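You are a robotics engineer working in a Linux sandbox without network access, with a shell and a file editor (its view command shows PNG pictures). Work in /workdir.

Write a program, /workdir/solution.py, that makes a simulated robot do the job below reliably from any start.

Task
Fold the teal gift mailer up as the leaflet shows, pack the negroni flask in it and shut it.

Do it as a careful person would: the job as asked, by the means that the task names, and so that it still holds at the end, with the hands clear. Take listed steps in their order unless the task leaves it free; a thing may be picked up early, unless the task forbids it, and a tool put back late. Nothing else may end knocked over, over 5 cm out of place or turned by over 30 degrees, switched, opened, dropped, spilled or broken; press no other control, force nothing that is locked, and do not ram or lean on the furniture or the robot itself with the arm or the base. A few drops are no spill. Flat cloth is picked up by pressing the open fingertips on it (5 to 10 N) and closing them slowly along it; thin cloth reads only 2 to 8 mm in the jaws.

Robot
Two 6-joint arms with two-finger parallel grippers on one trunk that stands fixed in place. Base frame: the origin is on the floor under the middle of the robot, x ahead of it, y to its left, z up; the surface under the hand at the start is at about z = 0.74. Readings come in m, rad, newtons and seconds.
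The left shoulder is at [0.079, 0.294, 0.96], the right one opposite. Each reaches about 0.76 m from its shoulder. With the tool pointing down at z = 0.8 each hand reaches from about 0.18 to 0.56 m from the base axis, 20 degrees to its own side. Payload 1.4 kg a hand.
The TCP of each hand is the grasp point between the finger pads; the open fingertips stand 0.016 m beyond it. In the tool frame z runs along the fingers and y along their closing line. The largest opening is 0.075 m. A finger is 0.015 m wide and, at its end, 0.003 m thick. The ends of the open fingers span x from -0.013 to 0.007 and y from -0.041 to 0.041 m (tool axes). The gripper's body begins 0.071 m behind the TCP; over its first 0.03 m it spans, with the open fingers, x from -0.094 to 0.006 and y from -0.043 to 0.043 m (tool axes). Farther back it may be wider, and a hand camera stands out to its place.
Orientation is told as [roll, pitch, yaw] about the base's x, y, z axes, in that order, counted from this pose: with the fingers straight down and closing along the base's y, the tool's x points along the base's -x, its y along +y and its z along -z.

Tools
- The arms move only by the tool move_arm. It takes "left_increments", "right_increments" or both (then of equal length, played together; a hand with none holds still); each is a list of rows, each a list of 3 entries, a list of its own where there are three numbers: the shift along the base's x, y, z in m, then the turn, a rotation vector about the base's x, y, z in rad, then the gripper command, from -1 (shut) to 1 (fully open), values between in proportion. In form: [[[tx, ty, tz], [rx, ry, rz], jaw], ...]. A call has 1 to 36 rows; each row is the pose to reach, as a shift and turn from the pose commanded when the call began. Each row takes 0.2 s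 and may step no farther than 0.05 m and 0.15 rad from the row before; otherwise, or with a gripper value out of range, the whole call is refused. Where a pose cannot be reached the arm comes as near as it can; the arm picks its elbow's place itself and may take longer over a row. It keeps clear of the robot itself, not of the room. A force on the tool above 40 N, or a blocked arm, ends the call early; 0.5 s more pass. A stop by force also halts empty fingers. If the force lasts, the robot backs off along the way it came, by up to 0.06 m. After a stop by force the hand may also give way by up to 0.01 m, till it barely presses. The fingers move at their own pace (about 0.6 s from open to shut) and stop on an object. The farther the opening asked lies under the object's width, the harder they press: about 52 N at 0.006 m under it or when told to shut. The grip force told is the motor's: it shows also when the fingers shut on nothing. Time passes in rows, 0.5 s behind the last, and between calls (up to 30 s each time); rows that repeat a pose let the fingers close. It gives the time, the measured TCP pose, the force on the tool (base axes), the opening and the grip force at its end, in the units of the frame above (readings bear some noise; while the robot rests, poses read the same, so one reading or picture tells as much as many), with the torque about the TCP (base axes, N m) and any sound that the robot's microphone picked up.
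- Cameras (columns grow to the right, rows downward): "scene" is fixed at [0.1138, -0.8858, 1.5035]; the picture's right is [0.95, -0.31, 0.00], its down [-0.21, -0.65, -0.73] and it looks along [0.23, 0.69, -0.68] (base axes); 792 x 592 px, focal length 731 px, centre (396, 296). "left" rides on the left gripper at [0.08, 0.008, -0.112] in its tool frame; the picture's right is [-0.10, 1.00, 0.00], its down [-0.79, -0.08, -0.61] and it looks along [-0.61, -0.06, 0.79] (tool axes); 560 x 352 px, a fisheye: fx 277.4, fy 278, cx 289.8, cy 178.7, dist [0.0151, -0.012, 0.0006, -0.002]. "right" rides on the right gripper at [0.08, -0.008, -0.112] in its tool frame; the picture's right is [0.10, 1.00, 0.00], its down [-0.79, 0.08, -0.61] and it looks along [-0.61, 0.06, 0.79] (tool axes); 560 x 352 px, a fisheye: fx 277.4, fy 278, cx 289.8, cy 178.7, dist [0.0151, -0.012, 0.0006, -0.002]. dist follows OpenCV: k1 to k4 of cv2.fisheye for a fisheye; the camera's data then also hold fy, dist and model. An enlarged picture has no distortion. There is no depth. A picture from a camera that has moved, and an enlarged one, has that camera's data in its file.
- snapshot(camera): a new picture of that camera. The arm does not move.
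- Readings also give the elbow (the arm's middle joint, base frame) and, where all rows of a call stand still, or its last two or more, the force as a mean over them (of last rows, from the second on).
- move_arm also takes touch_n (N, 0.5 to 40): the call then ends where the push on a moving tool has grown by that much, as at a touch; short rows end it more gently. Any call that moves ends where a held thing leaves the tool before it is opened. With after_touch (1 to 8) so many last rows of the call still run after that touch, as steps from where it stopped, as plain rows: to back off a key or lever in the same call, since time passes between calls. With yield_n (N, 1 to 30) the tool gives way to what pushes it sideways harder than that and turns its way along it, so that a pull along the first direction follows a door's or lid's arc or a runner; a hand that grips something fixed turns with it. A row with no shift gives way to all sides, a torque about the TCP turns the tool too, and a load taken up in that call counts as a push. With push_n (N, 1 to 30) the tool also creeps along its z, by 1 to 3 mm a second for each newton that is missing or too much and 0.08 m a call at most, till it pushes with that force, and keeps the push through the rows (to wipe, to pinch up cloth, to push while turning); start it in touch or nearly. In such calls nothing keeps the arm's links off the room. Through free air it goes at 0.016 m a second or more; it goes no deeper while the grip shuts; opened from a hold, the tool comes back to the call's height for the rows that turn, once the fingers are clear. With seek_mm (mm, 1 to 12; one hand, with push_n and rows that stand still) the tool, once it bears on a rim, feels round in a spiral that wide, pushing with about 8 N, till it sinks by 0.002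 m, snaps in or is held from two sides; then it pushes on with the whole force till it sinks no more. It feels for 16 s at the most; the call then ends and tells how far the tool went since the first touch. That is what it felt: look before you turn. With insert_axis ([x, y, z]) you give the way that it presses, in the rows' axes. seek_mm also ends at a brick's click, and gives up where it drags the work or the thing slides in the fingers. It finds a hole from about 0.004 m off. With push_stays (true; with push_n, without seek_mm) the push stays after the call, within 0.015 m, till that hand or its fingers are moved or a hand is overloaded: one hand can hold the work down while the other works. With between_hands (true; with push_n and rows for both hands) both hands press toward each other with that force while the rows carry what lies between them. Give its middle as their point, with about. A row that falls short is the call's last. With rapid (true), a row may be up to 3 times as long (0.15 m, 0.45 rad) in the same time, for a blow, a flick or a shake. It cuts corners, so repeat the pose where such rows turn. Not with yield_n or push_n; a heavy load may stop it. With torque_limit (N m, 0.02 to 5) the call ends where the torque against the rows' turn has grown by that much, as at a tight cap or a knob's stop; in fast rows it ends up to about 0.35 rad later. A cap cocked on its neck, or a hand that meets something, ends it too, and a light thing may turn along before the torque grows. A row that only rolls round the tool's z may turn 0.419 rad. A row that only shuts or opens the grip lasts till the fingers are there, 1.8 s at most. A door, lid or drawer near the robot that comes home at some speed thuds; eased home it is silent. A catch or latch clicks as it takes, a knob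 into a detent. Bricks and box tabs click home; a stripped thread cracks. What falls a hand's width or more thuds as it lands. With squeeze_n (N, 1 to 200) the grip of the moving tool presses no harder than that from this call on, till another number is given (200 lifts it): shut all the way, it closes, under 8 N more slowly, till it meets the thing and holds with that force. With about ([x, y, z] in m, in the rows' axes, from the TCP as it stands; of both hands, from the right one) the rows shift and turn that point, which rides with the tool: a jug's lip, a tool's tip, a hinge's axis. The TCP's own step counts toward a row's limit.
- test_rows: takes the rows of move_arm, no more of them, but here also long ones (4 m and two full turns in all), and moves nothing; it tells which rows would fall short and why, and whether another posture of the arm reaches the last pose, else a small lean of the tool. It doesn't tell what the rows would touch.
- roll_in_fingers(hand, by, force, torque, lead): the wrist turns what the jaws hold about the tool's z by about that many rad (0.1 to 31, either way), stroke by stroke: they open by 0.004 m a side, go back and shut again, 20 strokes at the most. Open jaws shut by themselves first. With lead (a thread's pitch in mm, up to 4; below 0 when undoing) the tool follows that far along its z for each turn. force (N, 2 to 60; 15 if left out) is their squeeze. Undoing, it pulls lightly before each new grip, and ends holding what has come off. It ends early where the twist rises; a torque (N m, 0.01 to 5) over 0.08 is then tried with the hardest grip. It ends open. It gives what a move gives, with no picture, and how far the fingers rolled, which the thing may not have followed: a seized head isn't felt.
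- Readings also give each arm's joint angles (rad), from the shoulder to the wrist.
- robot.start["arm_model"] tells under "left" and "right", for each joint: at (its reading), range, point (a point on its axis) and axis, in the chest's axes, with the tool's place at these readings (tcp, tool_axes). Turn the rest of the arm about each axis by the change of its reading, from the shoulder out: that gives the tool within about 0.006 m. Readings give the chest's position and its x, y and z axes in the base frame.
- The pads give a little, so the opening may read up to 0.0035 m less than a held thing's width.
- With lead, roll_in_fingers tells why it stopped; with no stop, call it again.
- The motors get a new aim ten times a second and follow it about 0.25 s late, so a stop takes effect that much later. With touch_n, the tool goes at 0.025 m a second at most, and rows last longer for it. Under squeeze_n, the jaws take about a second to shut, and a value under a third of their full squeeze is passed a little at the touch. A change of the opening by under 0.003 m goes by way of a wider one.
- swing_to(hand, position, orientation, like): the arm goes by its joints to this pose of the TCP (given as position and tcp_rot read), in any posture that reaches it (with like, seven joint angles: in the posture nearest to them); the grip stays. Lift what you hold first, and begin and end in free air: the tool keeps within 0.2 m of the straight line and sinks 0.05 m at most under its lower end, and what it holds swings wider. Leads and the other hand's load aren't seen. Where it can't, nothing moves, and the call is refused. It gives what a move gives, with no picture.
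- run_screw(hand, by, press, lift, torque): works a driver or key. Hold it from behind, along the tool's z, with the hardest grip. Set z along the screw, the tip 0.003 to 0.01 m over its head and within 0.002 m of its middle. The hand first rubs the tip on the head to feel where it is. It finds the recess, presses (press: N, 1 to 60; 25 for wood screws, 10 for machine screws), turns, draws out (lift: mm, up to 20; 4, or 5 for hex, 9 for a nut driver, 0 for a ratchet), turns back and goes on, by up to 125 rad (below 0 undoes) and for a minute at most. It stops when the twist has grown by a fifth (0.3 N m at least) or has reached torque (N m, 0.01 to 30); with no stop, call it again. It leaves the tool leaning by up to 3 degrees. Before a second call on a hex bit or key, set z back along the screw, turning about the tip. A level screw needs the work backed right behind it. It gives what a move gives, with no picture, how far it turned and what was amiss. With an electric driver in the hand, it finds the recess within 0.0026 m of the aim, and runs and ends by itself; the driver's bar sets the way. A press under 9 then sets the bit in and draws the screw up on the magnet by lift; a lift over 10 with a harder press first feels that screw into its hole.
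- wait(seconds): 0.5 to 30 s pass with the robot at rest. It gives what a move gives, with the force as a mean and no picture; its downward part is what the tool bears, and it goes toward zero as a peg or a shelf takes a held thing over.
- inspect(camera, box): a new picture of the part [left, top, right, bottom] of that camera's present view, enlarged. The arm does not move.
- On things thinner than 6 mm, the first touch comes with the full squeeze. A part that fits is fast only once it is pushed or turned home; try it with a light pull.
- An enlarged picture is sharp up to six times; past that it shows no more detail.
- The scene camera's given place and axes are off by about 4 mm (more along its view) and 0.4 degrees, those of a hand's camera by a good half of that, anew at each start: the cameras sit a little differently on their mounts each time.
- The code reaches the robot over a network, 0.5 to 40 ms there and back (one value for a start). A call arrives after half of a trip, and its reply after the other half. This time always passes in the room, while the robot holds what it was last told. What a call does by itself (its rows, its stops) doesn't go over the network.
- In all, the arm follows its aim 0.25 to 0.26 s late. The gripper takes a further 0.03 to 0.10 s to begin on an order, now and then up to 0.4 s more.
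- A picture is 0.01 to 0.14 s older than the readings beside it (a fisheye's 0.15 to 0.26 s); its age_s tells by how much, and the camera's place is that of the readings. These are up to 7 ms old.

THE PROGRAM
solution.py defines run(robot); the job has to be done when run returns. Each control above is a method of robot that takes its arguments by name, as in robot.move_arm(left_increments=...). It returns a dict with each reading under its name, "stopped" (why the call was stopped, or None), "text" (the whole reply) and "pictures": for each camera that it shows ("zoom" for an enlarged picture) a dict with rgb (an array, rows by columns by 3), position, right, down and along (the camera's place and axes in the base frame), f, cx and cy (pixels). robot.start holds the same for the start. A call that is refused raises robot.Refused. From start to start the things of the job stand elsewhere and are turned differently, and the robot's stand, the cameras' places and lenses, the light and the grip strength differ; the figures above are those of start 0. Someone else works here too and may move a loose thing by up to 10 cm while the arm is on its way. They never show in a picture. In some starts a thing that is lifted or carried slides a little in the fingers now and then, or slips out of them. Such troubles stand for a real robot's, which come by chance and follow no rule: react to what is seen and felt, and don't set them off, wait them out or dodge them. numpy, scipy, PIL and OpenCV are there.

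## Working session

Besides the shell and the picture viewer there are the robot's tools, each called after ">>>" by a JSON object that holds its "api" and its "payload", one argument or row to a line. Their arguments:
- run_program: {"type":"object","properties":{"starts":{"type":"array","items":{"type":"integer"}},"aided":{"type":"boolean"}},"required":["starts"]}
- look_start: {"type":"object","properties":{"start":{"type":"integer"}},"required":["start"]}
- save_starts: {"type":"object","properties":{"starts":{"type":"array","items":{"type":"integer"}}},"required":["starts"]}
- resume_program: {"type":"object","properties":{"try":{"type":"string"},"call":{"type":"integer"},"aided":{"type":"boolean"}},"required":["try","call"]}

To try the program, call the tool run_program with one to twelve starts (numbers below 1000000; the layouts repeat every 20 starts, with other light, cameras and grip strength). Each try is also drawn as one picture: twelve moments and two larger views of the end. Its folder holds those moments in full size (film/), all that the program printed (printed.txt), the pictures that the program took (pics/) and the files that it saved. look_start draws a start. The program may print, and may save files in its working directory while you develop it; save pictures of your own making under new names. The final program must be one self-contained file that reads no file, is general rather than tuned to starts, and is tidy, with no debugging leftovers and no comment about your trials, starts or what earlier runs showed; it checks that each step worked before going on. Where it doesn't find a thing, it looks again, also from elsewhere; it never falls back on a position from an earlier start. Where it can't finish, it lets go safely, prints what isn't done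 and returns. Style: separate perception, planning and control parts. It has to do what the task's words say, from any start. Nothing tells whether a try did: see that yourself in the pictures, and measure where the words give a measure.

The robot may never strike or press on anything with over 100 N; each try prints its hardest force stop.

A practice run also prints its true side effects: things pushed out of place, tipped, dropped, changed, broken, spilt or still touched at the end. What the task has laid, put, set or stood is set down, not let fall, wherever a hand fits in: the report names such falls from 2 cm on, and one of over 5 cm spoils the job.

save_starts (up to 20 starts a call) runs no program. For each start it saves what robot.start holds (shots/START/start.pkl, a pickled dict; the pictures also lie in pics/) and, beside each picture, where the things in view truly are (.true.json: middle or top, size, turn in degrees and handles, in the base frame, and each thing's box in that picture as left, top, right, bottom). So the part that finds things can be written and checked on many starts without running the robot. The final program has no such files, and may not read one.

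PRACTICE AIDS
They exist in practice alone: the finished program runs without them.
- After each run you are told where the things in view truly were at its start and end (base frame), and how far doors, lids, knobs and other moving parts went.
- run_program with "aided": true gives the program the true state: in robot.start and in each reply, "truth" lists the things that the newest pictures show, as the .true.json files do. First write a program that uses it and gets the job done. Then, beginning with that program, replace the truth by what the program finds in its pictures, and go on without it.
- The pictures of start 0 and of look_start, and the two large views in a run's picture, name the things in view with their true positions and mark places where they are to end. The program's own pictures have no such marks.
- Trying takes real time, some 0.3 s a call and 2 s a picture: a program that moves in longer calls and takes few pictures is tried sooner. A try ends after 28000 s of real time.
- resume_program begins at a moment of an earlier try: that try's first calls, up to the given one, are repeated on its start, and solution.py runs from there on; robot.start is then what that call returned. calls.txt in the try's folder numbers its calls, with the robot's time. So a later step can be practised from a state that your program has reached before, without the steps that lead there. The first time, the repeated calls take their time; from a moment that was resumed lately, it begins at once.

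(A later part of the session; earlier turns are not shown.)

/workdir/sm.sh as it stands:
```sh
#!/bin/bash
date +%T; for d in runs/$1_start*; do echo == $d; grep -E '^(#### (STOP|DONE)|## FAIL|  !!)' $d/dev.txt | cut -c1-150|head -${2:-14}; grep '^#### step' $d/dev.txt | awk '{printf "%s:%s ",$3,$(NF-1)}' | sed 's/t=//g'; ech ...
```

```bash
cd /workdir; cat src/60_ctl.py; cat src/z.py
```

```text
# =============================================================================
# Control
# =============================================================================

class Servo:
    """Turns aims into commands for one arm, allowing for its softness and friction."""

    STIFFNESS = np.array([250.0, 300, 250, 28, 23, 6])
    FRICTION = np.array([0.1, 0.3, 0.3, 0.55, 0.55, 0.65]) * DEG

    def __init__(self, model, start):
        self.model, self.side = model, model.side
        self.joints = model.rest
        self.read(start)
        self.command = read_pose(start, self.side)
        self.wanted = self.joints
        self.opening, self.force, self.trim = FULL_OPENING, np.zeros(3), 0.0
        self.sliding = np.zeros(6)
        self.lag = np.c_[self.FRICTION, np.zeros(6)]
        self.lag_doubt = np.array([np.diag([0.25 * DEG, 0.5 * DEG]) ** 2] * 6)

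    def read(self, reply):
        name = NAME[self.side]
        rough = np.array(reply[name + "_joint angles"])[REAL_JOINTS]
        fine = self.model.solve(read_pose(reply, self.side), rough, self.model.read_tcp)
        self.joints = rough if fine is None else fine
        self.read_opening = reply[name + "_opening"]
        self.read_force = np.array(reply[name + "_wrist_force"])

    def tip(self):
        return self.model.tip(self.joints)

    def aim(self):
        return Aim(self.model.tip(self.wanted), self.opening, self.force, self.wanted, self.trim)

    def commands(self, aims):
        """The TCP poses to command for a run of aims."""
        poses, last = [], self.joints
        for aim in aims:
            self.sliding = np.clip(self.sliding + (aim.joints - last) / (0.1 * DEG), -1, 1)
            torque = self.model.jacobian(aim.joints)[:3].T @ aim.force
            joints = aim.joints + aim.trim + torque / self.STIFFNESS + self.lag[:, 0] * self.sliding + self.lag[:, 1]
            self.sent = np.clip(joints, self.model.low + 0.01, self.model.high - 0.01)
            poses.append(self.model.read_tcp(self.sent))
            last = aim.joints
        self.wanted, self.opening, self.force, self.trim = aim.joints, aim.opening, aim.force, aim.trim
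        return poses

    def learn(self):
        """Update friction and bias from where a move through free air came to rest.

        A wide miss without a load means that a stop has shifted the robot's command.
        """
        if np.linalg.norm(self.miss()) > 0.008:
            if np.linalg.norm(self.read_force) < 8:
                self.command = self.model.read_tcp(self.sent + self.joints - self.wanted)
            return
        for i in np.flatnonzero(np.abs(self.sliding) == 1):
            row = np.array([self.sliding[i], 1.0])
            gain = self.lag_doubt[i] @ row / (row @ self.lag_doubt[i] @ row + (0.25 * DEG) ** 2)
            surprise = self.sent[i] - self.joints[i] - row @ self.lag[i]
            self.lag[i] += gain * np.clip(surprise, -DEG, DEG)
            self.lag_doubt[i] += np.diag([0, 0.04 * DEG]) ** 2 - np.outer(gain, row @ self.lag_doubt[i])

    def miss(self):
        return (self.tip() - self.model.tip(self.wanted))[:3, 3]

    def next_trim(self, most):
        """The trim that makes up for the present miss, pressing by `most` newtons at the most."""
        levers = self.model.jacobian(self.joints)[:3]
        give = levers.T / self.STIFFNESS[:, None]
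        force = np.linalg.solve(levers @ give, levers @ (self.trim * np.ones(6)))
        force -= 0.8 * np.linalg.solve(levers @ give + 0.0006 * np.eye(3), self.miss())
        return give @ force * min(1, most / (np.linalg.norm(force) + 1e-9))

    def relax(self):
        self.wanted, self.force, self.trim = self.joints, np.zeros(3), 0.0


class Motion:
    """Plays paths of aims on one arm or on both together."""

    ROW_TIME = 0.2
    JAW_STEP = 0.0035
    BLOCKED = 22

    def __init__(self, robot, arms):
        self.robot = robot
        self.servos = {s: Servo(arms[s], robot.start) for s in SIDES}
        self.reply = robot.start
        self.clicks = 0

    def play(self, rows, carrying=False, **options):
        """Run one aim a row; rows maps a side to its aims, with their joints solved."""
        steps, sides, slips = self.steps(rows), list(rows), 0
        while steps:
            chunk = steps[:36]
            self.reply = self.robot.move_arm(**{NAME[s] + "_increments": self.increments(s, chunk) for s in sides},
                                             **options)
            done, text = len(chunk), self.reply["text"]
            self.clicks += text.count("click")
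            for s, servo in self.servos.items():
                servo.read(self.reply)
                servo.command = chunk[-1][s][0]
                if self.reply["stopped"] or NAME[s] + " hand out of reach" in text:
                    servo.command = read_pose(self.reply, s)
            if self.reply["stopped"] or "out of reach" in text:
                row = re.search(r"stopped in row (\d+).*left the tool", text)
                if carrying or not row or slips > 5:
                    for servo in self.servos.values():
                        servo.relax()
                    raise Failed("an arm was stopped on its way")
                done, sides, slips = int(row[1]) - 1, SIDES, slips + 1
            steps = steps[done:]

    def steps(self, rows):
        """For each row, each hand's command and opening; long rows are split."""
        count = max(len(aims) for aims in rows.values())
        poses = {s: [servo.command] * (count + 1) for s, servo in self.servos.items()}
        openings = {s: [servo.opening] * count for s, servo in self.servos.items()}
        for s, aims in rows.items():
            aims = aims + aims[-1:] * (count - len(aims))
            poses[s][1:], openings[s] = self.servos[s].commands(aims), [aim.opening for aim in aims]
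        steps = []
        for i in range(count):
            gaps = np.array([gap(poses[s][i + 1], poses[s][i]) for s in SIDES])
            parts = 1 + int(max(np.linalg.norm(gaps[:, :3], axis=1).max() / 0.049,
                                np.linalg.norm(gaps[:, 3:], axis=1).max() / 0.148))
            steps += [{s: (blend(poses[s][i], poses[s][i + 1], (k + 1) / parts), openings[s][i]) for s in SIDES}
                      for k in range(parts)]
        return steps

    def increments(self, side, steps):
        moves = [(gap(step[side][0], self.servos[side].command), step[side][1]) for step in steps]
        return [[move[:3].tolist(), move[3:].tolist(), float(np.clip(2 * opening / FULL_OPENING - 1, -1, 1))]
                for move, opening in moves]

    def path(self, ways, speed=0.08, turn_speed=0.6, **options):
        """Straight lines through aims; ways maps a side to its list of them."""
        last = {s: self.servos[s].aim() for s in ways}
        joints = {s: last[s].joints for s in ways}
        rows = {s: [] for s in ways}
        for leg in range(max(len(aims) for aims in ways.values())):
            goal = {s: aims[min(leg, len(aims) - 1)] for s, aims in ways.items()}
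            seconds = max(max(np.linalg.norm(gap(goal[s].tip, last[s].tip)[:3]) / speed,
                              np.linalg.norm(gap(goal[s].tip, last[s].tip)[3:]) / turn_speed,
                              np.linalg.norm(goal[s].force - last[s].force) / 20,
                              abs(goal[s].opening - last[s].opening) / 0.1) for s in ways)
            count = max(1, int(np.ceil(seconds / self.ROW_TIME - 0.2)))
            for s in ways:
                a, b, model = last[s], goal[s], self.servos[s].model
                notches = max(1, int(abs(b.opening - a.opening) / self.JAW_STEP))
                for part in np.arange(1, count + 1) / count:
                    tip = blend(a.tip, b.tip, part)
                    joints[s] = model.reach(tip, joints[s])
                    opening = a.opening + round(part * notches) / notches * (b.opening - a.opening)
                    rows[s].append(Aim(tip, opening, a.force + part * (b.force - a.force), joints[s],
                                       a.trim + part * (b.trim - a.trim)))
            last = goal
        self.play(rows, **options)

    def follow(self, ways, most=10, speed=0.06, **options):
        """Like path, but aim by aim, making up for what the work pushes the hands off their way."""
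        for leg in range(max(len(aims) for aims in ways.values())):
            goals = {s: aims[min(leg, len(aims) - 1)] for s, aims in ways.items()}
            self.path({s: [Aim(aim.tip, aim.opening, aim.force, trim=self.servos[s].next_trim(most))]
                       for s, aim in goals.items()}, speed, **options)
            if any(np.linalg.norm(self.servos[s].read_force + goals[s].force) > self.BLOCKED for s in goals):
                raise Failed("a hand is blocked")

    def feel_down(self, sides, first=0.005, newtons=4, **options):
        """Lower these hands in small steps until each of them bears on something."""
        free = {s: min(self.servos[s].read_force[2], 4) for s in sides}
        for step in [first] + [0.003] * 8:
            aims = {s: self.servos[s].aim() for s in free}
            self.path({s: [Aim(shift(0, 0, -step) @ aim.tip, aim.opening, trim=aim.trim)]
                       for s, aim in aims.items()}, 0.03, **options)
            free = {s: force for s, force in free.items()
                    if self.servos[s].read_force[2] < force + newtons and self.servos[s].miss()[2] < 0.007}
            if not free:
                return
        raise Failed("there is nothing under the fingers")

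    def bear(self, forces):
        """Bear on the work with these forces, from where the hands are."""
        for s in forces:
            self.servos[s].relax()
        self.path({s: [Aim(self.servos[s].tip(), self.servos[s].opening, force)] for s, force in forces.items()})

    def slide(self, tips, newtons, near):
        """Bear down and draw the work along, pulling harder until the fingertips are near these poses."""
        pulls = {s: np.zeros(3) for s in tips}
        for most in (5.5, 9, 11, 12):
            behind = {s: (tip - self.servos[s].tip())[:3, 3] for s, tip in tips.items()}
            if all(np.linalg.norm(way[:2]) < near for way in behind.values()):
                return
            for s, way in behind.items():
                pulls[s][:2] += way[:2] / 0.0035
                pulls[s] *= min(1, most / (np.linalg.norm(pulls[s]) + 1e-9))
            self.path({s: [Aim(shift(0, 0, -behind[s][2]) @ tip, 0, pulls[s] - (0, 0, newtons))]
                       for s, tip in tips.items()})

    def swing(self, goals):
        """Go through free air by the joints; goals maps a side to its aim."""
        ends, count = {}, 2
        for s, goal in goals.items():
            servo = self.servos[s]
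            ends[s] = servo.model.reach(goal.tip)
            move = gap(goal.tip, servo.aim().tip)
            count = max(count, 2 + int(max(np.linalg.norm(move[:3]) / 0.04, np.linalg.norm(move[3:]) / 0.13,
                                           np.abs(ends[s] - servo.wanted).max() / 0.14)))
        parts = np.r_[np.arange(1, count) / (count - 0.8), 1]
        self.play({s: [Aim(None, goal.opening, joints=ends[s] * part + self.servos[s].wanted * (1 - part))
                       for part in parts] for s, goal in goals.items()})
        for s in goals:
            self.servos[s].learn()

    def look(self, *sides):
        """New views from these cameras, once the arms have come to rest."""
        time.sleep(0.4)
        return [self.view(s, self.robot.snapshot(camera=NAME.get(s, "scene"))) for s in sides]

    def view(self, side, reply):
        picture = reply["pictures"][NAME.get(side, "scene")]
        if not side:
            return View(picture, 0)
        servo = self.servos[side]
        joints = servo.model.solve(camera_pose(picture) @ inv(servo.model.mount), servo.joints,
                                   servo.model.read_tcp)
        return View(picture, side, servo.joints if joints is None else joints)


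STATE=None;STOP=99;TRUE=False;SAVE=True
import gzip
def dump(name,obj):
    if SAVE: pickle.dump(obj,open(name,'wb'))
def pack_s(s): return (dict({k:v for k,v in s.view.picture.items() if k!='rgb'}),cv2.imencode('.png',np.uint8(s.view.rgb))[1].tobytes(),s.view.side,inv(s.to_camera),[(v.tip(),v.read_opening) for v in J.servos.values()])
def pl(p): return '(%.0f,%.0f,%.1f)'%(p[0]/MM,p[1]/MM,p[2]/DEG)
def where(): return '>'.join(f.name for f in traceback.extract_stack() if f.filename==where.__code__.co_filename and f.name not in('run','where','play','_play','path','follow','fold','action','go','_find','_fail','__init__'))
def hooks():
    play0,find0,solve0,flask0=Motion.play,MailerFit.find,Calibration.solve,find_flask
    def _play(s,rows,**k):
        try: play0(s,rows,**k)
        finally:
            B=J.mailer.frame;x=''
            for d in rows:
                v=s.servos[d];m=lambda p:','.join('%.0f'%a for a in p)
                x+=f" {NAME[d][0]}[{m((inv(B)@v.tip())[:3,3]/MM*[1,d,1])}] e[{m(B[:3,:3].T@v.miss()/MM*[1,d,1])}] F[{m(s.reply[NAME[d]+'_wrist_force'])}] o{v.read_opening/MM:.1f}"
            ch={k:v for k,v in D.fresh.items() if abs(v-D.shown.get(k,0))>1.9};D.shown.update(ch)
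            t=D.things.get('teal gift mailer')
            D.p(D.n,where().split('>',1)[-1],x,*(['|',ff(ch),pl(D.place()),'tilt%d'%t['tilt']*(t['tilt']>1)] if t else []))
    def _find(s,guesses,doubtful):
        t=time.time();m,a=find0(s,guesses,doubtful);tr=(D.place(),dict(D.folds)) if 'teal gift mailer' in D.things else None
        dump(f'fit_{D.n:03d}.pkl',([pack_s(x) for x in s.sights],[(g.place,g.folds) for g in guesses],list(doubtful),tr))
        D.p('##',D.n,'fit',pl(m.place),ff({k:v for k,v in m.folds.items() if abs(v)>3}),'a=%.2f %.0fs'%(a,time.time()-t))
        if tr:
            D.p('##   true',pl(m.place-tr[0]),ff({k:v for k,v in tr[1].items() if abs(v-m.folds[k])>3}))
            if TRUE:
                if max(map(abs,tr[1].values()))<3: J.G=m.frame@inv(on_table(tr[0]))
                F=J.G@on_table(tr[0]);p=np.r_[F[:2,3],np.arctan2(F[1,0],F[0,0])]
                return Mailer(m.place if (np.abs(m.place-p)<(.0025,.0025,.025)).all() else p,tr[1]),1
        return m,a
    def _solve(s):
        n=solve0(s);D.p('## cal',n,np.round(s.scores).astype(int),pl(s.places[-1]));return n
    def _flask(sight,*a):
        f=flask0(sight,*a);dump(f'flask_{D.n:03d}_{sight.view.side}.pkl',(pack_s(sight),a))
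        D.p('## flask',sight.view.side,None if f is None else pl([*f[:2,3],np.arctan2(f[1,0],f[0,0])]));return f
    def _fail(s,*a): Exception.__init__(s,*a);D.p('## FAIL',D.n,where(),*a)
    Motion.play,MailerFit.find,Calibration.solve,Failed.__init__=_play,_find,_solve,_fail;globals()['find_flask']=_flask
def run(robot):
    global D,J
    D=Dev(robot,5000);D.shown={};k=0
    if STATE: J,k=load_state(D,STATE)
    else: J=Job(D)
    hooks();steps=J.steps()
    for i in range(k,min(STOP,len(steps))):
        D.p('#### step',i,steps[i][0],'t=%.0f real=%.0f'%(D.t,time.time()-D.t0))
        try: steps[i][1](*steps[i][2])
        except Exception as e:
            D.p('#### STOPPED',i,steps[i][0],e if isinstance(e,Failed) else traceback.format_exc());D.snapshot(camera='scene');return
        save_state(D,(J,i+1))
    D.p('#### DONE t=%.0f real=%.0f'%(D.t,time.time()-D.t0))
```

```bash
cd /workdir; ./sm.sh 084; cat src/dev.py; cat dry.py; cat tool.py
```

```text
16:53:35
== runs/084_start0
  !! 270 move_arm ['heard: click, click']
  !! 315 move_arm ['heard: click, click']
  !! 406 move_arm ['stopped in row 2 (left hand): the held thing left the tool; the commanded pose is now the measured one']
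#### DONE t=718 real=1301
0:0 1:9 2:27 3:62 4:86 5:137 6:184 7:236 8:294 9:352 10:433 11:503 12:543 13:568 14:592 15:616 
== runs/084_start1
  !! 272 move_arm ['heard: click, click']
  !! 322 move_arm ['heard: click, click']
## FAIL 484 shut_lid the card does not stay folded
#### STOPPED 15 shut the lid the card does not stay folded
0:0 1:9 2:28 3:68 4:93 5:145 6:193 7:246 8:306 9:365 10:448 11:529 12:574 13:598 14:635 15:661 
== runs/084_start12
  !! 36 move_arm ['stopped in row 2 (left hand): the force on the tool passed its limit at 40 N (the readings are from after the stop); the commanded 
## FAIL 36 bring_blank>drag_blank>slide an arm was stopped on its way
  !! 265 move_arm ['heard: click, click']
  !! 308 move_arm ['stopped in row 3 (left hand): the force on the tool passed its limit at 40 N (the readings are from after the stop); the commanded
## FAIL 308 roll_side>pinch_side an arm was stopped on its way
  !! 328 move_arm ['heard: click, click']
## FAIL 428 fold_flap the card does not stay folded
#### STOPPED 14 fold the tuck flap the card does not stay folded
0:0 1:10 2:29 3:66 4:90 5:140 6:187 7:239 8:296 9:355 10:436 11:531 12:573 13:597 14:622 
== runs/084_start19
  !! 326 move_arm ['heard: click, click']
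  !! 373 move_arm ['heard: click, click']
  !! 405 move_arm ['heard: thud']
## FAIL 405 pack_flask>lay_flask_in the flask has slid in the fingers
  !! 411 move_arm ["left hand out of reach, approached as far as the arm can: row 9 (row 9: the arm would meet the robot's body; short by 0.011 m and 
## FAIL 411 pack_flask>swing>swing an arm was stopped on its way
#### STOPPED 11 pack the flask an arm was stopped on its way
0:0 1:10 2:30 3:71 4:95 5:147 6:227 7:280 8:338 9:440 10:535 11:606 
== runs/084_start3
  !! 81 move_arm ["left hand out of reach, approached as far as the arm can: row 1 (row 1: the arm would meet the robot's body; short by 0.007 m and 0
## FAIL 81 raise_wall an arm was stopped on its way
  !! 82 move_arm ["left hand out of reach, approached as far as the arm can: row 2 (row 2: the arm would meet the robot's body; short by 0.019 m and 0
## FAIL 82 raise_wall>retreat an arm was stopped on its way
  !! 94 move_arm ["left hand out of reach, approached as far as the arm can: row 1 (row 1: the arm would meet the robot's body; short by 0.009 m and 0
## FAIL 94 raise_wall an arm was stopped on its way
  !! 95 move_arm ["left hand out of reach, approached as far as the arm can: row 2 (row 2: the arm would meet the robot's body; short by 0.017 m and 0
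## FAIL 95 raise_wall>retreat an arm was stopped on its way
  !! 96 move_arm ["left hand out of reach, approached as far as the arm can: row 1 (row 1: the arm would meet the robot's body; short by 0.006 m and 0
## FAIL 96 raise_wall>retreat an arm was stopped on its way
#### STOPPED 4 raise the front wall an arm was stopped on its way
0:0 1:9 2:27 3:47 4:72 
== runs/084_start4
  !! 38 move_arm ['right hand out of reach, approached as far as the arm can: row 1 (row 1: the arm would meet the other arm; short by 0.003 m and 0.0
## FAIL 38 bring_blank>drag_blank>slide an arm was stopped on its way
  !! 39 move_arm ['left hand out of reach, approached as far as the arm can: row 1 (row 1: the arm would meet the other arm; short by 0.033 m and 0.08
## FAIL 39 bring_blank>retreat an arm was stopped on its way
  !! 99 move_arm ["left hand out of reach, approached as far as the arm can: row 11 (row 11: the arm would meet the robot's body; short by 0.004 m and
## FAIL 99 raise_wall an arm was stopped on its way
  !! 100 move_arm ["left hand out of reach, approached as far as the arm can: row 2 (row 2: the arm would meet the robot's body; short by 0.013 m and 
## FAIL 100 raise_wall>retreat an arm was stopped on its way
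  !! 101 move_arm ["left hand out of reach, approached as far as the arm can: row 1 (row 1: the arm would meet the robot's body; short by 0.013 m and 
## FAIL 101 raise_wall>retreat an arm was stopped on its way
#### STOPPED 4 raise the front wall an arm was stopped on its way
0:0 1:8 2:28 3:66 4:90 
== runs/084_start6
  !! 282 move_arm ['right hand out of reach, approached as far as the arm can: row 8 (row 8: the arm would meet the other arm; short by 0.013 m and 0.
## FAIL 282 roll_side>roll_over>prop>let_go an arm was stopped on its way
  !! 308 move_arm ['right hand out of reach, approached as far as the arm can: row 8 (row 8: the arm would meet the other arm; short by 0.014 m and 0.
## FAIL 308 roll_side>roll_over>prop>let_go an arm was stopped on its way
  !! 334 move_arm ['right hand out of reach, approached as far as the arm can: row 7 (row 7: the arm would meet the other arm; short by 0.007 m and 0.
## FAIL 334 roll_side>roll_over>prop>let_go an arm was stopped on its way
  !! 336 move_arm ['right hand out of reach, approached as far as the arm can: row 6 (row 6: the arm would meet the other arm; short by 0.009 m and 0.
## FAIL 336 roll_side>retreat an arm was stopped on its way
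  !! 337 move_arm ['right hand out of reach, approached as far as the arm can: row 6 (row 6: the arm would meet the other arm; short by 0.008 m and 0.
## FAIL 337 roll_side>retreat an arm was stopped on its way
#### STOPPED 9 roll the left wall over an arm was stopped on its way
0:0 1:9 2:29 3:68 4:93 5:144 6:227 7:281 8:341 9:400 
== runs/084_start7
  !! 284 move_arm ['heard: click, click']
## FAIL 324 roll_side>roll_over>push a hand is blocked
  !! 345 move_arm ['stopped in row 2 (right hand): the held thing left the tool; the commanded pose is now the measured one']
## FAIL 352 roll_side>pinch_side>push a hand is blocked
## FAIL 379 roll_side>pinch_side>push a hand is blocked
## FAIL 384 roll_side the card does not stay folded
#### STOPPED 10 roll the right wall over the card does not stay folded
0:0 1:9 2:27 3:81 4:106 5:156 6:202 7:254 8:312 9:371 10:452 
import faulthandler,sys,traceback
np.set_printoptions(precision=1,suppress=True,linewidth=220)
SHORT={'front wall':'front','back wall':'back','lid':'lid','tuck flap':'flap'}
for _s in SIDES:
    for a,b in(('front ear','front ear'),('back ear','back ear'),('lid wing','wing'),('outer wall','outer'),('wall top','top'),('inner wall','inner')): SHORT[NAME[_s]+' '+a]=(b,_s)
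def nm(k): return k if isinstance(k,str) else ('L' if k[1]>0 else 'R')+k[0].replace('front ','f').replace('back ','b')
def ff(d): return ' '.join(f'{nm(k)}={v:.1f}' if abs(v)<10 else f'{nm(k)}={v:.0f}' for k,v in d.items())
class Dev:
    def __init__(s,robot,limit=1500):
        s.r=robot;s.start=robot.start;s.Refused=robot.Refused;s.t0=time.time();s.limit=limit;s.n=0;s.folds={};s.things={};s.log=[];s.f=open('dev.txt','w');s.t=0;s.fresh={}
        s.note(robot.start);s.arm()
    def arm(s): faulthandler.dump_traceback_later(400,exit=True,file=s.f)
    def p(s,*a): print(*a,file=s.f,flush=True)
    def note(s,o):
        s.fresh={}
        for t in o.get('truth') or []:
            s.things[t['name']]=t
            if t['name'][17:] in SHORT: s.fresh[SHORT[t['name'][17:]]]=t['now']
        s.folds.update(s.fresh);s.t=o.get('time',s.t)
    def place(s):
        m=s.things['teal gift mailer'];return np.r_[m['centre'][:2],(m['yaw']+90)*DEG]
    def __getattr__(s,name):
        def call(**k):
            if time.time()-s.t0>s.limit: raise SystemExit('dev time limit')
            s.arm();o=getattr(s.r,name)(**k);s.n+=1;s.note(o)
            t=[x for x in o['text'].split('\n') if x and not x.startswith(('left_','right_','chest','time','stops so','taken')) and 'allow a turn' not in x and 'its own' not in x]
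            if t: s.p('  !!',s.n,name,t)
            return o
        return call
class _P(pickle.Pickler):
    def persistent_id(s,o): return o.__name__ if isinstance(o,type) and globals().get(o.__name__) is o else ('DEV' if isinstance(o,Dev) else None)
def save_state(D,obj):
    _P(open(f'state_{D.n}.pkl','wb')).dump((obj,D.n,D.folds,D.things));D.p('== checkpoint',D.n)
def load_state(D,path):
    class U(pickle.Unpickler):
        def persistent_load(s,n): return D if n=='DEV' else globals()[n]
    import io,base64,zlib
    obj,D.n,D.folds,D.things=U(io.BytesIO(zlib.decompress(base64.b64decode(path))) if len(path)>300 else open(path,'rb')).load();return obj
STATE=None
import solution as S, os, sys, json, glob
from solution import *
import tool as TL
k=int(sys.argv[1]);first,last=(int(sys.argv[2]),int(sys.argv[3])) if len(sys.argv)>2 else (0,99)
st=pickle.load(open(f'shots/{k}/start.pkl','rb'));T={}
for f in glob.glob(f'shots/{k}/pics/*.true.json'):
    j=json.load(open(f));T.update({t['name']:t for t in (j if isinstance(j,list) else j['things'])})
m=T['teal gift mailer'];m=np.r_[m['centre'][:2],(m['yaw']+90)*DEG];f=T['negroni flask'];F=[on_table((*f['centre'][:2],(f['yaw']+90)*DEG))@shift(-.014,0,0)]
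LEAF={'leaf':TL.leaflet(k)} if last<4 else TL.LEAF
LOW=[];YM={}
def play(self,rows,**kw):
    count=max(len(a) for a in rows.values());worst={};stack=[f for f in traceback.extract_stack() if 'solution' in f.filename];names=[f.name for f in stack]
    free=set(names)&{'swing','travel','lift'};cs=J.mailer.folded(W if 'survey' in names and 'carry' not in names and 'raise_side' not in names else {}).solids();R.n+=1;R.t+=count*.2+.5
    for i in range(count):
        for s,a in rows.items():
            a=a[min(i,len(a)-1)];v=self.servos[s]
            if np.abs(a.joints-v.joints).max()>.4: worst['jump',s]=-np.abs(a.joints-v.joints).max()
            v.joints=v.wanted=v.sent=a.joints;v.opening=v.read_opening=a.opening;v.force=a.force
            r=min(v.model.room(a.joints),161*DEG-a.joints[2])
            if r<0.05: worst['room',s,int(a.joints[2]>158*DEG)]=min(worst.get(('room',s,int(a.joints[2]>158*DEG)),1),r/10)
        H={s:TL.arm_solids(v.model,v.joints,v.opening) for s,v in self.servos.items()}
        c=clearances(H[1],H[-1],0.035)
        if 2<step<11:
            for so,at in H[1].values(): p=apply(at,so.points);LOW.append(p[p[:,2]<TABLE_Z+.042]);YM[step]=max(YM.get(step,0),round(p[:,1].max(),3))
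        for s in rows:
            c.update(clearances(H[s],TL.PLATE,0.01))
            if s<0: c.update(clearances(H[s],LEAF,0.012))
            if free: c.update({((s,k[0]),k[1]):d for k,d in clearances(H[s],cs,0.004).items() if k[1]!='floor'})
            for k,(so,at) in H[s].items():
                z=apply(at,so.corners)[:,2].min()-TABLE_Z
                if z<(-0.008 if k[-1]==0 else 0.005): c[k,'table']=z
        for k,d in c.items(): worst[k]=min(worst.get(k,1),d)
    if worst: print(' ',R.n,[f.line[:60] for f in stack if f.name not in('play','path','swing','go','follow','push','travel','lift')][-1],str([(k,round(float(d)*1000)) for k,d in sorted(worst.items(),key=lambda x:x[1])[:2]]).replace("'",''))
class R:
    start=st;Refused=KeyError;n=0;t=0
    def __getattr__(s,n): return lambda **k:dict(st,text='')
J=Job(R());_s=[J.sight(J.motion.view(d,st)) for d in(0,1,-1)];TB=Table(_s[1:],Mailer(m),F[0])
Motion.play=play;Job.look=lambda s,*a:[None];Job.sight=lambda s,v:type('x',(),dict(view=type('v',(),dict(side=0))));Job.sight_blank=Job.check_pinch=lambda *a:None;Job.holds_flask=Job.flask_inside=lambda *a:True
Job.look=lambda s,*a:[s.sight(0)];Calibration.solve=lambda s:20;Servo.learn=lambda s:0
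S.find_blank=lambda s:m if step<1 else J.mailer.place
S.find_flask=lambda s,*a:a[0] if a else F[0]
def sfd(s,o,f=Job.set_flask_down): t=s.servos[1].tip();F[0]=on_table((*t[:2,3],np.arctan2(t[1,0],t[0,0])+np.pi*(GR[0][0,0]<0)));return f(s,o)
def tf(s,p,f=Job.take_flask): r=f(s,p);GR[0]=r[0];print('  take pitch %.0f roll %.0f'%(np.arcsin(r[0][2,0])/DEG,np.arcsin(r[0][2,1])/DEG));return r
def cx(s,f=Job.coax_flask): f(s);F[0]=s.flask;print('  coax')
GR=[0];Job.set_flask_down,Job.take_flask,Job.coax_flask=sfd,tf,cx;S.Table=lambda *a:TB
MailerFit.find=lambda s,g,d:(g[0] if len(g)<2 or d==['front'] else g[1],1);W={};fold0=Job.fold
def fold(s,action,wanted,*a,**k):
    global W
    W=wanted;fold0(s,action,wanted,*a,**k);W={}
def retreat(s): raise SystemExit(traceback.format_exc()[-700:])
Job.fold=fold;Job.retreat=retreat;lock=Job.latch_side
def lk(s,side): lock(s,side);s.motion.clicks=1
Job.latch_side=lk
def ps(s,side,f=Job.pinch_side):
    try: f(s,side)
    except Failed: pass
Job.pinch_side=ps
def fd(s,sides,*a,**k): s.path({d:[Aim(shift(0,0,-.008 if len(sides)<2 else -.012)@s.servos[d].aim().tip,s.servos[d].opening)] for d in sides})
Motion.feel_down=fd
J=Job(R())
for step,(name,fn,a) in enumerate(J.steps()):
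    if step>last: break
    if last>3: print(step,name,R.n,round(R.t))
    fn(*a)
print('dry done',k,R.n,round(R.t),J.site/MM,F[0][:2,3]/MM,round(np.arctan2(F[0][1,0],F[0][0,0])/DEG),[(round(np.arctan2(e[1],e[0])/DEG),round(e[2]/MM)) for e in TB.edges])

if len(sys.argv)>4: pickle.dump(np.vstack(LOW),open('low.pkl','wb'));print(YM)
import glob
for _f in sorted(glob.glob('src/[1-6]*.py')): exec(open(_f).read())
import itertools
np.set_printoptions(precision=1,suppress=True,linewidth=200)
st=pickle.load(open('shots/0/start.pkl','rb'))
ARM={s:ArmModel(st,s) for s in SIDES}
PLATE={'plate':(loft((850,-90,152,-470,470),(895,-90,152,-470,470),spacing=0.02),np.eye(4))}
def leaflet(k):
    a,b=pickle.load(open('/workdir/lay.pkl','rb'))[k][:2];t=(b-a)/np.linalg.norm(b-a);n=np.array([-t[1],t[0],0])
    a=b-t*max(.42,np.linalg.norm(b-a))
    return Solid([p+o for p in(a,b) for o in(0*n,.2*n,.1*n+[0,0,.28])],0.02),np.eye(4)
LEAF={('leaf',k):leaflet(k) for k in (0,5,6,14,17)}
_ball=np.array([v for v in itertools.product((-1,0,1),repeat=3) if any(v)],float);BALL=Solid(_ball/np.linalg.norm(_ball,axis=1)[:,None]*.04,1)
def arm_solids(model,q,opening):
    H=hand_solids(model.tip(q),opening);p=model.chain(q)[2]
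    for i,c in enumerate([p[4],p[3],(p[3]+p[4])/2,.8*p[3]+.2*p[2],.6*p[3]+.4*p[2]]): H['wrist',i]=(BALL,shift(*c))
    return H
def low(H): return min(apply(at,so.corners)[:,2].min()-TABLE_Z+(0.006 if k[0]=='finger' and k[-1]==0 else 0) for k,(so,at) in H.items())
def worst(c): return min(((d,k) for k,d in c.items()),key=lambda x:x[0],default=(0.02,None))
def probe(B,s,tip,o=0,folds=(),skip=lambda a,b:False,other=None,seed=None):
    q=ARM[s].solve(B@tip,seed);r=ARM[s].room(q)
    if r<0: return dict(room=(r*.1,None))
    H=arm_solids(ARM[s],q,o*MM);out=dict(room=(r*.1,q),table=(low(H),None),plate=worst(clearances(H,PLATE)))
    if s<0: out['leaf']=worst(clearances(H,LEAF))
    if other: out['other']=worst(clearances(H,other))
    if folds: out['card']=min((worst({k:d for k,d in clearances(H,card_solids(f,B)).items() if not skip(*k)}) for f in folds),key=lambda x:x[0])
    return out
def score(p): return min(v[0] for v in p.values())*1000
def say(p): return ' '.join(f"{k}={v[0]*1000:.0f}"+(f"{v[1]}" if k in('card','other') else '') for k,v in p.items() if v[0]<.0199).replace("'",'')
def T(s,u,v,z,yaw=0,back=0,out=0): return pose(attitude(s,yaw,back,out),np.array([u,s*v,z])*MM)

def sweep(B,s,keys,folds,panel,n=3,other=None,o=0,step=1):
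    f=dict(folds);q=None
    for a,b in zip(keys[:1]+keys,keys):
        W={}
        for k in np.linspace(a,b,n+1)[1:]:
            t=T(s,*k[:6]);o=k[6] if len(k)>6 else 0;H=hand_solids(B@t,o*MM)
            for _ in range(60):
                c=clearances(H,{panel:card_solids(f,B)[panel]},0.0)
                if not c: break
                f[panel]=f.get(panel,0)+step;last=worst(c)[1][0]
            p=probe(B,s,t,o,[f],lambda a,b:b==panel,other,q);q=p['room'][1]
            for kk,v in p.items():
                if v[0]<W.get(kk,(9,))[0]: W[kk]=v
        print(np.array(b).round().astype(int),'->',f.get(panel,0),say(W))
    return f
def held(B,s,*k,o=0): return arm_solids(ARM[s],ARM[s].solve(B@T(s,*k)),o*MM)
def best(fn,x0,sd,n=150,seed=0):
    """random search; fn(x) -> list of probes"""
    rng=np.random.default_rng(seed);x=np.array(x0,float);sd=np.array(sd,float)
    def val(x):
        v=np.array([d[0] for p in fn(x) for d in p.values()])*1000
        return -3*np.log(np.exp(-np.clip(v,-60,20)/3).sum())
    b=val(x)
    for i in range(n):
        y=x+sd*rng.normal(size=len(x))*(1-.8*i/n)*(rng.random(len(x))<.7);c=val(y)
        if c>b: x,b=y,c
    print(x.round(),'|',' | '.join(say(p) for p in fn(x)));return x
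```

```bash
cd /workdir; cat src/20_arm.py; cat src/10_geom.py
```

```text
# =============================================================================
# Model of an arm and its hand
# =============================================================================

TIP = shift(0, 0, 0.016)
REAL_JOINTS = [0, 1, 3, 4, 5, 6]
ELBOW_RANGE = 23 * DEG, 162 * DEG


class ArmModel:
    """Kinematics as read from the motors, and as corrected by the cameras.

    The correction holds: joint zeros (6), sag of the joints under gravity (6),
    seat of the arm (6) and seat of the hand's camera (6).
    """

    SPREAD = np.r_[[0.02, 0.03, 0.03, 0.05, 0.05, 0.05], [1e-5, 0.002, 0.003, 0.02, 0.02, 0.02],
                   [0.012] * 3, [0.025] * 3, [0.002] * 3, [0.004] * 3]

    def __init__(self, start, side):
        given = start["arm_model"][NAME[side]]
        chest = pose(np.array(start["chest axes"]).T, start["chest position"])
        self.side = side
        self.rest = np.array(given["at"])[REAL_JOINTS]
        self.low, self.high = np.array(given["range"])[REAL_JOINTS].T
        self.low[2], self.high[2] = ELBOW_RANGE
        self.points = apply(chest, given["point"])[REAL_JOINTS]
        axes = np.array(given["axis"])[REAL_JOINTS] @ chest[:3, :3].T
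        self.axes = axes / np.linalg.norm(axes, axis=1)[:, None]
        self.tool = pose(rotv(logr(chest[:3, :3] @ np.array(given["tool_axes"]).T)),
                         apply(chest, given["tcp"]))
        self.mount = inv(read_pose(start, side)) @ camera_pose(start["pictures"][NAME[side]])
        self.correction = np.zeros(len(self.SPREAD))

    def chain(self, joints):
        """Read TCP pose, and each joint's axis and a point on it."""
        turn, offset = np.eye(3), np.zeros(3)
        axes, points = np.empty((6, 3)), np.empty((6, 3))
        for i, angle in enumerate(joints - self.rest):
            axes[i] = turn @ self.axes[i]
            points[i] = turn @ self.points[i] + offset
            turn = turn @ rotv(self.axes[i] * angle)
            offset = points[i] - turn @ self.points[i]
        return pose(turn, offset) @ self.tool, axes, points

    def read_tcp(self, joints):
        return self.chain(joints)[0]

    def jacobian(self, joints):
        tcp, axes, points = self.chain(joints)
        return np.vstack([cross(axes, (tcp @ TIP)[:3, 3] - points).T, axes.T])

    def tip(self, joints, correction=None):
        """Where the end of the shut fingers truly is."""
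        fix = self.correction if correction is None else correction
        tcp, axes, points = self.chain(joints)
        load = -10 * cross(axes, apply(tcp, (-0.044, 0, -0.13)) - points)[:, 2]
        seat = shift(*self.points[0])
        return (seat @ delta(fix[12:18]) @ inv(seat)
                @ self.read_tcp(joints + fix[:6] + fix[6:12] * load) @ TIP)

    def camera(self, joints, correction=None):
        fix = self.correction if correction is None else correction
        return self.tip(joints, fix) @ inv(TIP) @ self.mount @ delta(fix[18:])

    def posture(self, goal):
        """Rough joint angles for a goal, with the elbow up."""
        way = goal[:3, 3] - self.points[0]
        swing = -self.side * np.arctan2(way[1], way[0])
        yaw = np.arctan2(-goal[0, 1] - goal[1, 0], goal[1, 1] - goal[0, 0])
        return np.array([swing, 0.6, 1.6, 0.9, np.pi / 2, wrap(swing + self.side * yaw)])

    def solve(self, goal, seed=None, forward=None):
        """Joint angles that bring the fingertips to the goal, or None."""
        forward = forward or self.tip
        joints = np.array(self.posture(goal) if seed is None else seed, float)
        for _ in range(30):
            miss = gap(goal, forward(joints))
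            if np.abs(miss).max() < 2e-5:
                return joints
            jac = self.jacobian(joints)
            step = jac.T @ np.linalg.solve(jac @ jac.T + 1e-5 * np.eye(6), miss)
            joints += step * min(1, 0.4 / np.abs(step).max())
        return None

    def reach(self, goal, seed=None):
        """Joint angles within their ranges for the goal; where need be, the hand leans a little off it."""
        joints = self.solve(goal, seed)
        if self.room(joints) > 0.015:
            return joints
        start = next(guess for guess in (joints, seed, self.posture(goal)) if guess is not None)
        joints = least_squares(lambda trial: gap(goal, self.tip(trial)) * (100, 100, 100, 1, 1, 1),
                               np.clip(start, self.low + 0.02, self.high - 0.02),
                               bounds=(self.low + 0.015, self.high - 0.015), max_nfev=40).x
        miss = gap(goal, self.tip(joints))
        if np.linalg.norm(miss[:3]) > 0.002 or np.linalg.norm(miss[3:]) > 0.3:
            raise Failed(f"the {NAME[self.side]} hand cannot reach its work")
        return joints

    def room(self, joints):
        """Distance (rad) from the ends of the joints' ranges."""
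        if joints is None:
            return -1.0
        return min((joints - self.low).min(), (self.high - joints).min())


def read_pose(reply, side):
    turn = Rotation.from_euler("xyz", reply[NAME[side] + "_tcp_rot"]).as_matrix()
    return pose(turn @ DOWN, reply[NAME[side] + "_position"])


def camera_pose(picture):
    axes = np.array([picture["right"], picture["down"], picture["along"]]).T
    return pose(rotv(logr(axes)), picture["position"])


class Solid:
    """A convex body, with points spread along its edges."""

    def __init__(self, corners, spacing=0.004):
        self.corners = np.array(corners, float)
        hull = ConvexHull(self.corners)
        self.planes = np.unique(hull.equations.round(6), axis=0)
        points = [self.corners]
        for face, neighbours in enumerate(hull.neighbors):
            for skip, other in enumerate(neighbours):
                if other > face and hull.equations[face, :3] @ hull.equations[other, :3] < 0.999:
                    a, b = self.corners[np.delete(hull.simplices[face], skip)]
                    points.append(np.linspace(a, b, int(np.linalg.norm(b - a) / spacing) + 2)[1:-1])
        self.points = np.vstack(points)
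        self.middle = self.corners.mean(0)
        self.radius = np.linalg.norm(self.corners - self.middle, axis=1).max()

    def distance(self, points):
        return (points @ self.planes[:, :3].T + self.planes[:, 3]).max(1)

    def hides(self, eye, points, margin=0.0):
        """Which of the lines from the eye to the points pass through the body."""
        start = self.planes[:, :3] @ eye + self.planes[:, 3] - margin
        rate = (points - eye) @ self.planes[:, :3].T + 1e-12
        at = -start / rate
        return np.where(rate < 0, at, 0).max(1) < np.where(rate > 0, at, 1).min(1)


def loft(*sections, spacing=0.004):
    """Solid through rectangles (z, x0, x1, y0, y1), given in mm."""
    return Solid([np.array([x, y, z]) * MM for z, x0, x1, y0, y1 in sections
                  for x in (x0, x1) for y in (y0, y1)], spacing)


FINGER_SECTIONS = [(0, -7, 6, 0, 3), (-25, -26, 7, 0, 6.5), (-58, -50, 8, 1.5, 15),
                   (-75, -94, 8, 2.5, 20), (-85, -94, 8, 3, 21)]
FINGER = {s: [loft(*[(z, x0, x1, s * y0, s * y1) for z, x0, x1, y0, y1 in pair])
              for pair in zip(FINGER_SECTIONS, FINGER_SECTIONS[1:])] for s in SIDES}
HAND_BODY = {
    "rail": loft((-85, -98, 12, -50, 50), (-112, -98, 12, -50, 50), spacing=0.008),
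    "motor": loft((-112, -90, -14, -30, 30), (-220, -76, -12, -32, 32), spacing=0.008),
    "camera": loft((-113, 64, 100, -21, 21), (-150, 64, 100, -21, 21), spacing=0.008),
    "bracket": loft((-125, -14, 70, -12, 12), (-150, -14, 70, -12, 12), spacing=0.008)}
FULL_OPENING = 0.075


def hand_solids(tip, opening):
    """The parts of a hand: name -> (solid, frame)."""
    parts = {name: (solid, tip) for name, solid in HAND_BODY.items()}
    for s in SIDES:
        for i, solid in enumerate(FINGER[s]):
            parts["finger", s, i] = (solid, tip @ shift(0, s * opening / 2, 0))
    return parts


def clearances(these, those, within=0.02):
    """Distances of the pairs of parts that are near each other."""
    found = {}
    for name, (a, at_a) in these.items():
        middle, back = apply(at_a, a.middle), inv(at_a)
        for other, (b, at_b) in those.items():
            if np.linalg.norm(middle - apply(at_b, b.middle)) < a.radius + b.radius + within:
                b_in_a = back @ at_b
                distance = min(a.distance(apply(b_in_a, b.points)).min(),
                               b.distance(apply(inv(b_in_a), a.points)).min())
                if distance < within:
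                    found[name, other] = distance
    return found


import pickle
import re
import time

import cv2
import numpy as np
from scipy.optimize import least_squares
from scipy.spatial import ConvexHull
from scipy.spatial.transform import Rotation

# =============================================================================
# Geometry
# =============================================================================

MM = 0.001
DEG = np.pi / 180
TABLE_Z = 0.74
LEFT, RIGHT = 1, -1
SIDES = (LEFT, RIGHT)
NAME = {LEFT: "left", RIGHT: "right"}
DOWN = np.diag([-1.0, 1.0, -1.0])


class Failed(Exception):
    """A step could not be done."""


def rotv(vector):
    return cv2.Rodrigues(np.asarray(vector, float))[0]


def logr(matrix):
    return Rotation.from_matrix(matrix).as_rotvec()


def pose(rotation, position):
    out = np.eye(4)
    out[:3, :3] = rotation
    out[:3, 3] = position
    return out


def shift(x, y, z):
    return pose(np.eye(3), (x, y, z))


def inv(frame):
    return pose(frame[:3, :3].T, -frame[:3, :3].T @ frame[:3, 3])


def apply(frame, points):
    return np.asarray(points) @ frame[:3, :3].T + frame[:3, 3]


def delta(six):
    return pose(rotv(six[3:]), six[:3])


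def undelta(frame):
    return np.r_[frame[:3, 3], logr(frame[:3, :3])]


def gap(goal, now):
    """Shift and turn, in base axes, that lead from one pose to another."""
    return np.r_[goal[:3, 3] - now[:3, 3], logr(goal[:3, :3] @ now[:3, :3].T)]


def blend(a, b, part):
    step = gap(b, a) * part
    return pose(rotv(step[3:]) @ a[:3, :3], a[:3, 3] + step[:3])


def on_table(place):
    """Frame of a thing that lies on the table at (x, y, yaw)."""
    return pose(rotv((0, 0, place[2])), (place[0], place[1], TABLE_Z))


def wrap(angle, period=2 * np.pi):
    return (angle + period / 2) % period - period / 2


def cross(a, b):
    return a[..., [1, 2, 0]] * b[..., [2, 0, 1]] - a[..., [2, 0, 1]] * b[..., [1, 2, 0]]
```

```bash
cd /workdir; sed -n '/#### step 4/,$p' runs/084_start3/dev.txt | cut -c1-330; echo; sed -n '/#### step 4/,$p' runs/084_start4/dev.txt | cut -c1-330 | tail -22
```

```text
#### step 4 raise the front wall t=72 real=141
68 travel  l[-76,136,48] e[-0,-0,-1] F[-3,1,0] o29.8 r[-33,31,11] e[-3,1,-1] F[-2,-2,1] o0.0 |  (400,35,5.0) 
69 hold>feel_down  r[-30,31,7] e[-0,1,-0] F[-1,0,2] o0.0 |  (400,35,5.0) 
70 hold>feel_down  r[-31,29,5] e[-1,-1,1] F[-2,-2,6] o0.0 |  (400,35,5.0) 
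71 hold>bear  r[-33,31,2] e[-2,1,-3] F[-1,-4,27] o0.0 |  (400,35,5.0) 
72 pry  l[-77,131,10] e[-1,1,0] F[1,2,2] o29.8 |  (400,35,5.0) 
73 pry>feel_down  l[-75,129,5] e[1,-1,1] F[-0,0,2] o29.8 |  (400,35,5.0) 
74 pry>feel_down  l[-75,130,4] e[1,-1,2] F[-0,2,11] o29.7 |  (400,35,5.0) 
75 pry  l[-74,122,4] e[2,-0,2] F[-2,11,7] o30.5 |  (400,35,5.0) 
76 pry  l[-75,115,31] e[1,3,-2] F[-0,8,-0] o30.4 | Lfear=31 (400,35,5.0) 
78 raise_wall  l[-78,130,42] e[-2,-1,1] F[3,-0,-1] o29.8 | Lfear=12 (400,35,5.0) 
79 raise_wall  l[-77,139,12] e[-1,1,-3] F[-0,1,1] o29.8 |  (400,35,5.0) 
80 raise_wall  l[-84,94,15] e[-3,2,-3] F[0,1,2] o23.9 | Lfear=45 (400,35,5.0) 
  !! 81 move_arm ["left hand out of reach, approached as far as the arm can: row 1 (row 1: the arm would meet the robot's body; short by 0.007 m and 0.035 rad)"]
## FAIL 81 raise_wall an arm was stopped on its way
81 raise_wall  l[-82,98,12] e[0,0,0] F[2,3,4] o2.1 | Lfear=52 front=2.0 (400,35,5.0) 
  !! 82 move_arm ["left hand out of reach, approached as far as the arm can: row 2 (row 2: the arm would meet the robot's body; short by 0.019 m and 0.017 rad)"]
## FAIL 82 raise_wall>retreat an arm was stopped on its way
82 retreat  l[-81,96,13] e[0,0,0] F[-0,1,2] o14.1 | Lfear=48 (400,35,5.0) 
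83 retreat  l[-78,97,43] e[4,-1,1] F[-0,0,-3] o14.1 | Lfear=75 (400,35,5.0) 
84 retreat  r[-31,51,100] e[2,-2,0] F[-0,-0,-2] o12.0 | Lfear=36 (405,17,9.0) 
85 survey>swing>swing  l[-78,137,137] e[2,-3,2] F[1,1,-2] o75.0 r[-80,141,135] e[0,1,0] F[2,2,-1] o74.6 |  (405,17,9.0) 
## 87 fit (407,22,9.0) Lfear=35 a=0.87 1s
##   true (2,5,-0.0) 
88 travel  l[-73,132,51] e[3,-5,3] F[-2,2,1] o30.0 r[-33,32,11] e[-3,2,-1] F[-0,-0,0] o0.0 |  (405,17,9.0) 
89 hold>feel_down  r[-31,30,6] e[-1,-0,-1] F[0,-2,3] o0.0 |  (405,17,9.0) 
90 hold>feel_down  r[-31,30,5] e[-1,-0,1] F[1,-1,12] o0.0 |  (405,17,9.0) 
91 hold>bear  r[-35,32,1] e[-3,2,-4] F[-0,-3,26] o0.0 |  (405,17,9.0) 
92 raise_wall  l[-76,137,14] e[0,-0,-1] F[1,0,2] o30.0 | Lfear=32 front=0.0 (405,17,9.0) 
93 raise_wall  l[-82,92,19] e[-1,-0,2] F[1,2,3] o24.1 | Lfear=55 (405,17,9.0) 
  !! 94 move_arm ["left hand out of reach, approached as far as the arm can: row 1 (row 1: the arm would meet the robot's body; short by 0.009 m and 0.0 rad)"]
## FAIL 94 raise_wall an arm was stopped on its way
94 raise_wall  l[-79,100,13] e[0,0,0] F[6,4,1] o2.1 | Lfear=52 front=2.4 (406,17,9.0) 
  !! 95 move_arm ["left hand out of reach, approached as far as the arm can: row 2 (row 2: the arm would meet the robot's body; short by 0.017 m and 0.035 rad)"]
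## FAIL 95 raise_wall>retreat an arm was stopped on its way
95 retreat  l[-77,96,17] e[0,0,0] F[1,-0,-4] o14.2 |  (406,17,9.0) 
  !! 96 move_arm ["left hand out of reach, approached as far as the arm can: row 1 (row 1: the arm would meet the robot's body; short by 0.006 m and 0.035 rad)"]
## FAIL 96 raise_wall>retreat an arm was stopped on its way
96 retreat  l[-77,96,17] e[0,0,0] F[-0,0,-4] o14.2 |  (406,17,9.0) 
#### STOPPED 4 raise the front wall an arm was stopped on its way

86 travel  l[-77,136,50] e[-1,-0,1] F[-4,0,2] o30.0 r[-33,29,14] e[-3,-1,2] F[-1,-3,0] o0.0 |  (386,35,0.0) 
87 hold>feel_down  r[-29,27,11] e[1,-3,4] F[-0,0,1] o0.0 |  (386,35,0.0) 
88 hold>feel_down  r[-30,28,7] e[-0,-2,3] F[-2,-2,1] o0.0 |  (386,35,0.0) 
89 hold>feel_down  r[-29,28,6] e[1,-2,5] F[-2,-2,5] o0.0 |  (386,35,0.0) 
90 hold>bear  r[-30,29,4] e[-1,1,-2] F[-3,-4,20] o0.0 |  (386,35,0.0) 
91 pry  l[-78,130,10] e[-2,-0,1] F[-0,0,1] o30.0 |  (386,35,0.0) 
92 pry>feel_down  l[-76,131,5] e[-0,0,1] F[-2,0,2] o30.0 |  (386,35,0.0) 
93 pry>feel_down  l[-77,130,4] e[-1,-0,3] F[0,2,12] o30.0 |  (386,35,0.0) 
94 pry  l[-76,123,5] e[-0,0,2] F[1,8,5] o30.7 |  (386,35,0.0) 
95 pry  l[-76,116,31] e[-0,4,-2] F[-0,7,2] o30.5 | Lfear=31 (386,35,0.0) 
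97 raise_wall  l[-76,128,42] e[-0,-3,0] F[3,-2,-1] o30.0 | Lfear=12 (386,35,0.0) 
98 raise_wall  l[-77,137,16] e[-1,-0,1] F[-2,-0,2] o30.0 |  (386,35,0.0) 
  !! 99 move_arm ["left hand out of reach, approached as far as the arm can: row 11 (row 11: the arm would meet the robot's body; short by 0.004 m and 0.052 rad)"]
## FAIL 99 raise_wall an arm was stopped on its way
99 raise_wall  l[-88,96,19] e[0,0,0] F[1,1,-2] o24.3 | Lfear=45 (386,35,0.0) 
  !! 100 move_arm ["left hand out of reach, approached as far as the arm can: row 2 (row 2: the arm would meet the robot's body; short by 0.013 m and 0.017 rad)"]
## FAIL 100 raise_wall>retreat an arm was stopped on its way
100 retreat  l[-80,97,24] e[0,0,0] F[0,1,-4] o36.2 | Lfear=42 (386,35,0.0) 
  !! 101 move_arm ["left hand out of reach, approached as far as the arm can: row 1 (row 1: the arm would meet the robot's body; short by 0.013 m and 0.052 rad)"]
## FAIL 101 raise_wall>retreat an arm was stopped on its way
101 retreat  l[-80,97,24] e[0,0,0] F[1,-1,-3] o36.2 |  (386,35,0.0) 
#### STOPPED 4 raise the front wall an arm was stopped on its way
```

```bash
cd /workdir; ls runs/084_start3 | head -30; sed -n 78,84p runs/084_start3/calls.txt | cut -c1-400; grep -l test_rows src/* *.py src_old/* 2>/dev/null; cat src/e7.py
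```

```text
calls.txt
dev.txt
film
film.png
fit_025.pkl
fit_043.pkl
fit_067.pkl
fit_087.pkl
flask_009_1.pkl
flask_011_1.pkl
flask_022_1.pkl
pics
printed.txt
solution.py
state_22.pkl
state_43.pkl
state_67.pkl
state_9.pkl
78 89.5 s move_arm
79 91.3 s move_arm
80 94.1 s move_arm
81 95.3 s move_arm
82 96.3 s move_arm
83 97.4 s move_arm
84 99.6 s move_arm
def experiment():
    s=1
    for u,hu,out,f in((-73,-45,12,11),(73,45,12,11)):
        M.swing({s:pad(s,u,149,40,out)});holder(-s,hu,20)
        def P(t,d,z,f=0): return pad(s,u,90+(51+d)*np.cos(t*DEG),z+(51+d)*np.sin(t*DEG),out,0,(0,-f*np.cos(t*DEG),-f*np.sin(t*DEG)))
        def st(t): D.p(D.n,t,padat(s,(0,0,0),P(0,0,0)),M.reply['left_wrist_force'],M.reply['right_wrist_force'],'%.1f'%(M.servos[s].read_opening/MM),ff({k:v for k,v in D.fresh.items() if abs(v)>.3}));close(s,15)
        M.path({s:[P(0,8,25),P(0,4,5),P(0,3,-4)]},.08);z0=padat(s,(0,0,0),P(0,0,0))[2];st('touch')
        M.path({s:[P(0,-4,z0-1,f/2),P(0,-4,z0-1.5,f),P(0,-4,z0-1.5,f)]},.04);st('seat')
        for t in(2,5,9,14,20,28): M.path({s:[P(t,-4,z0,f)]},.04);st(t)
        M.path({s:[P(30,12,0),P(20,12,20)]},.08);up(-s);retrue()
```

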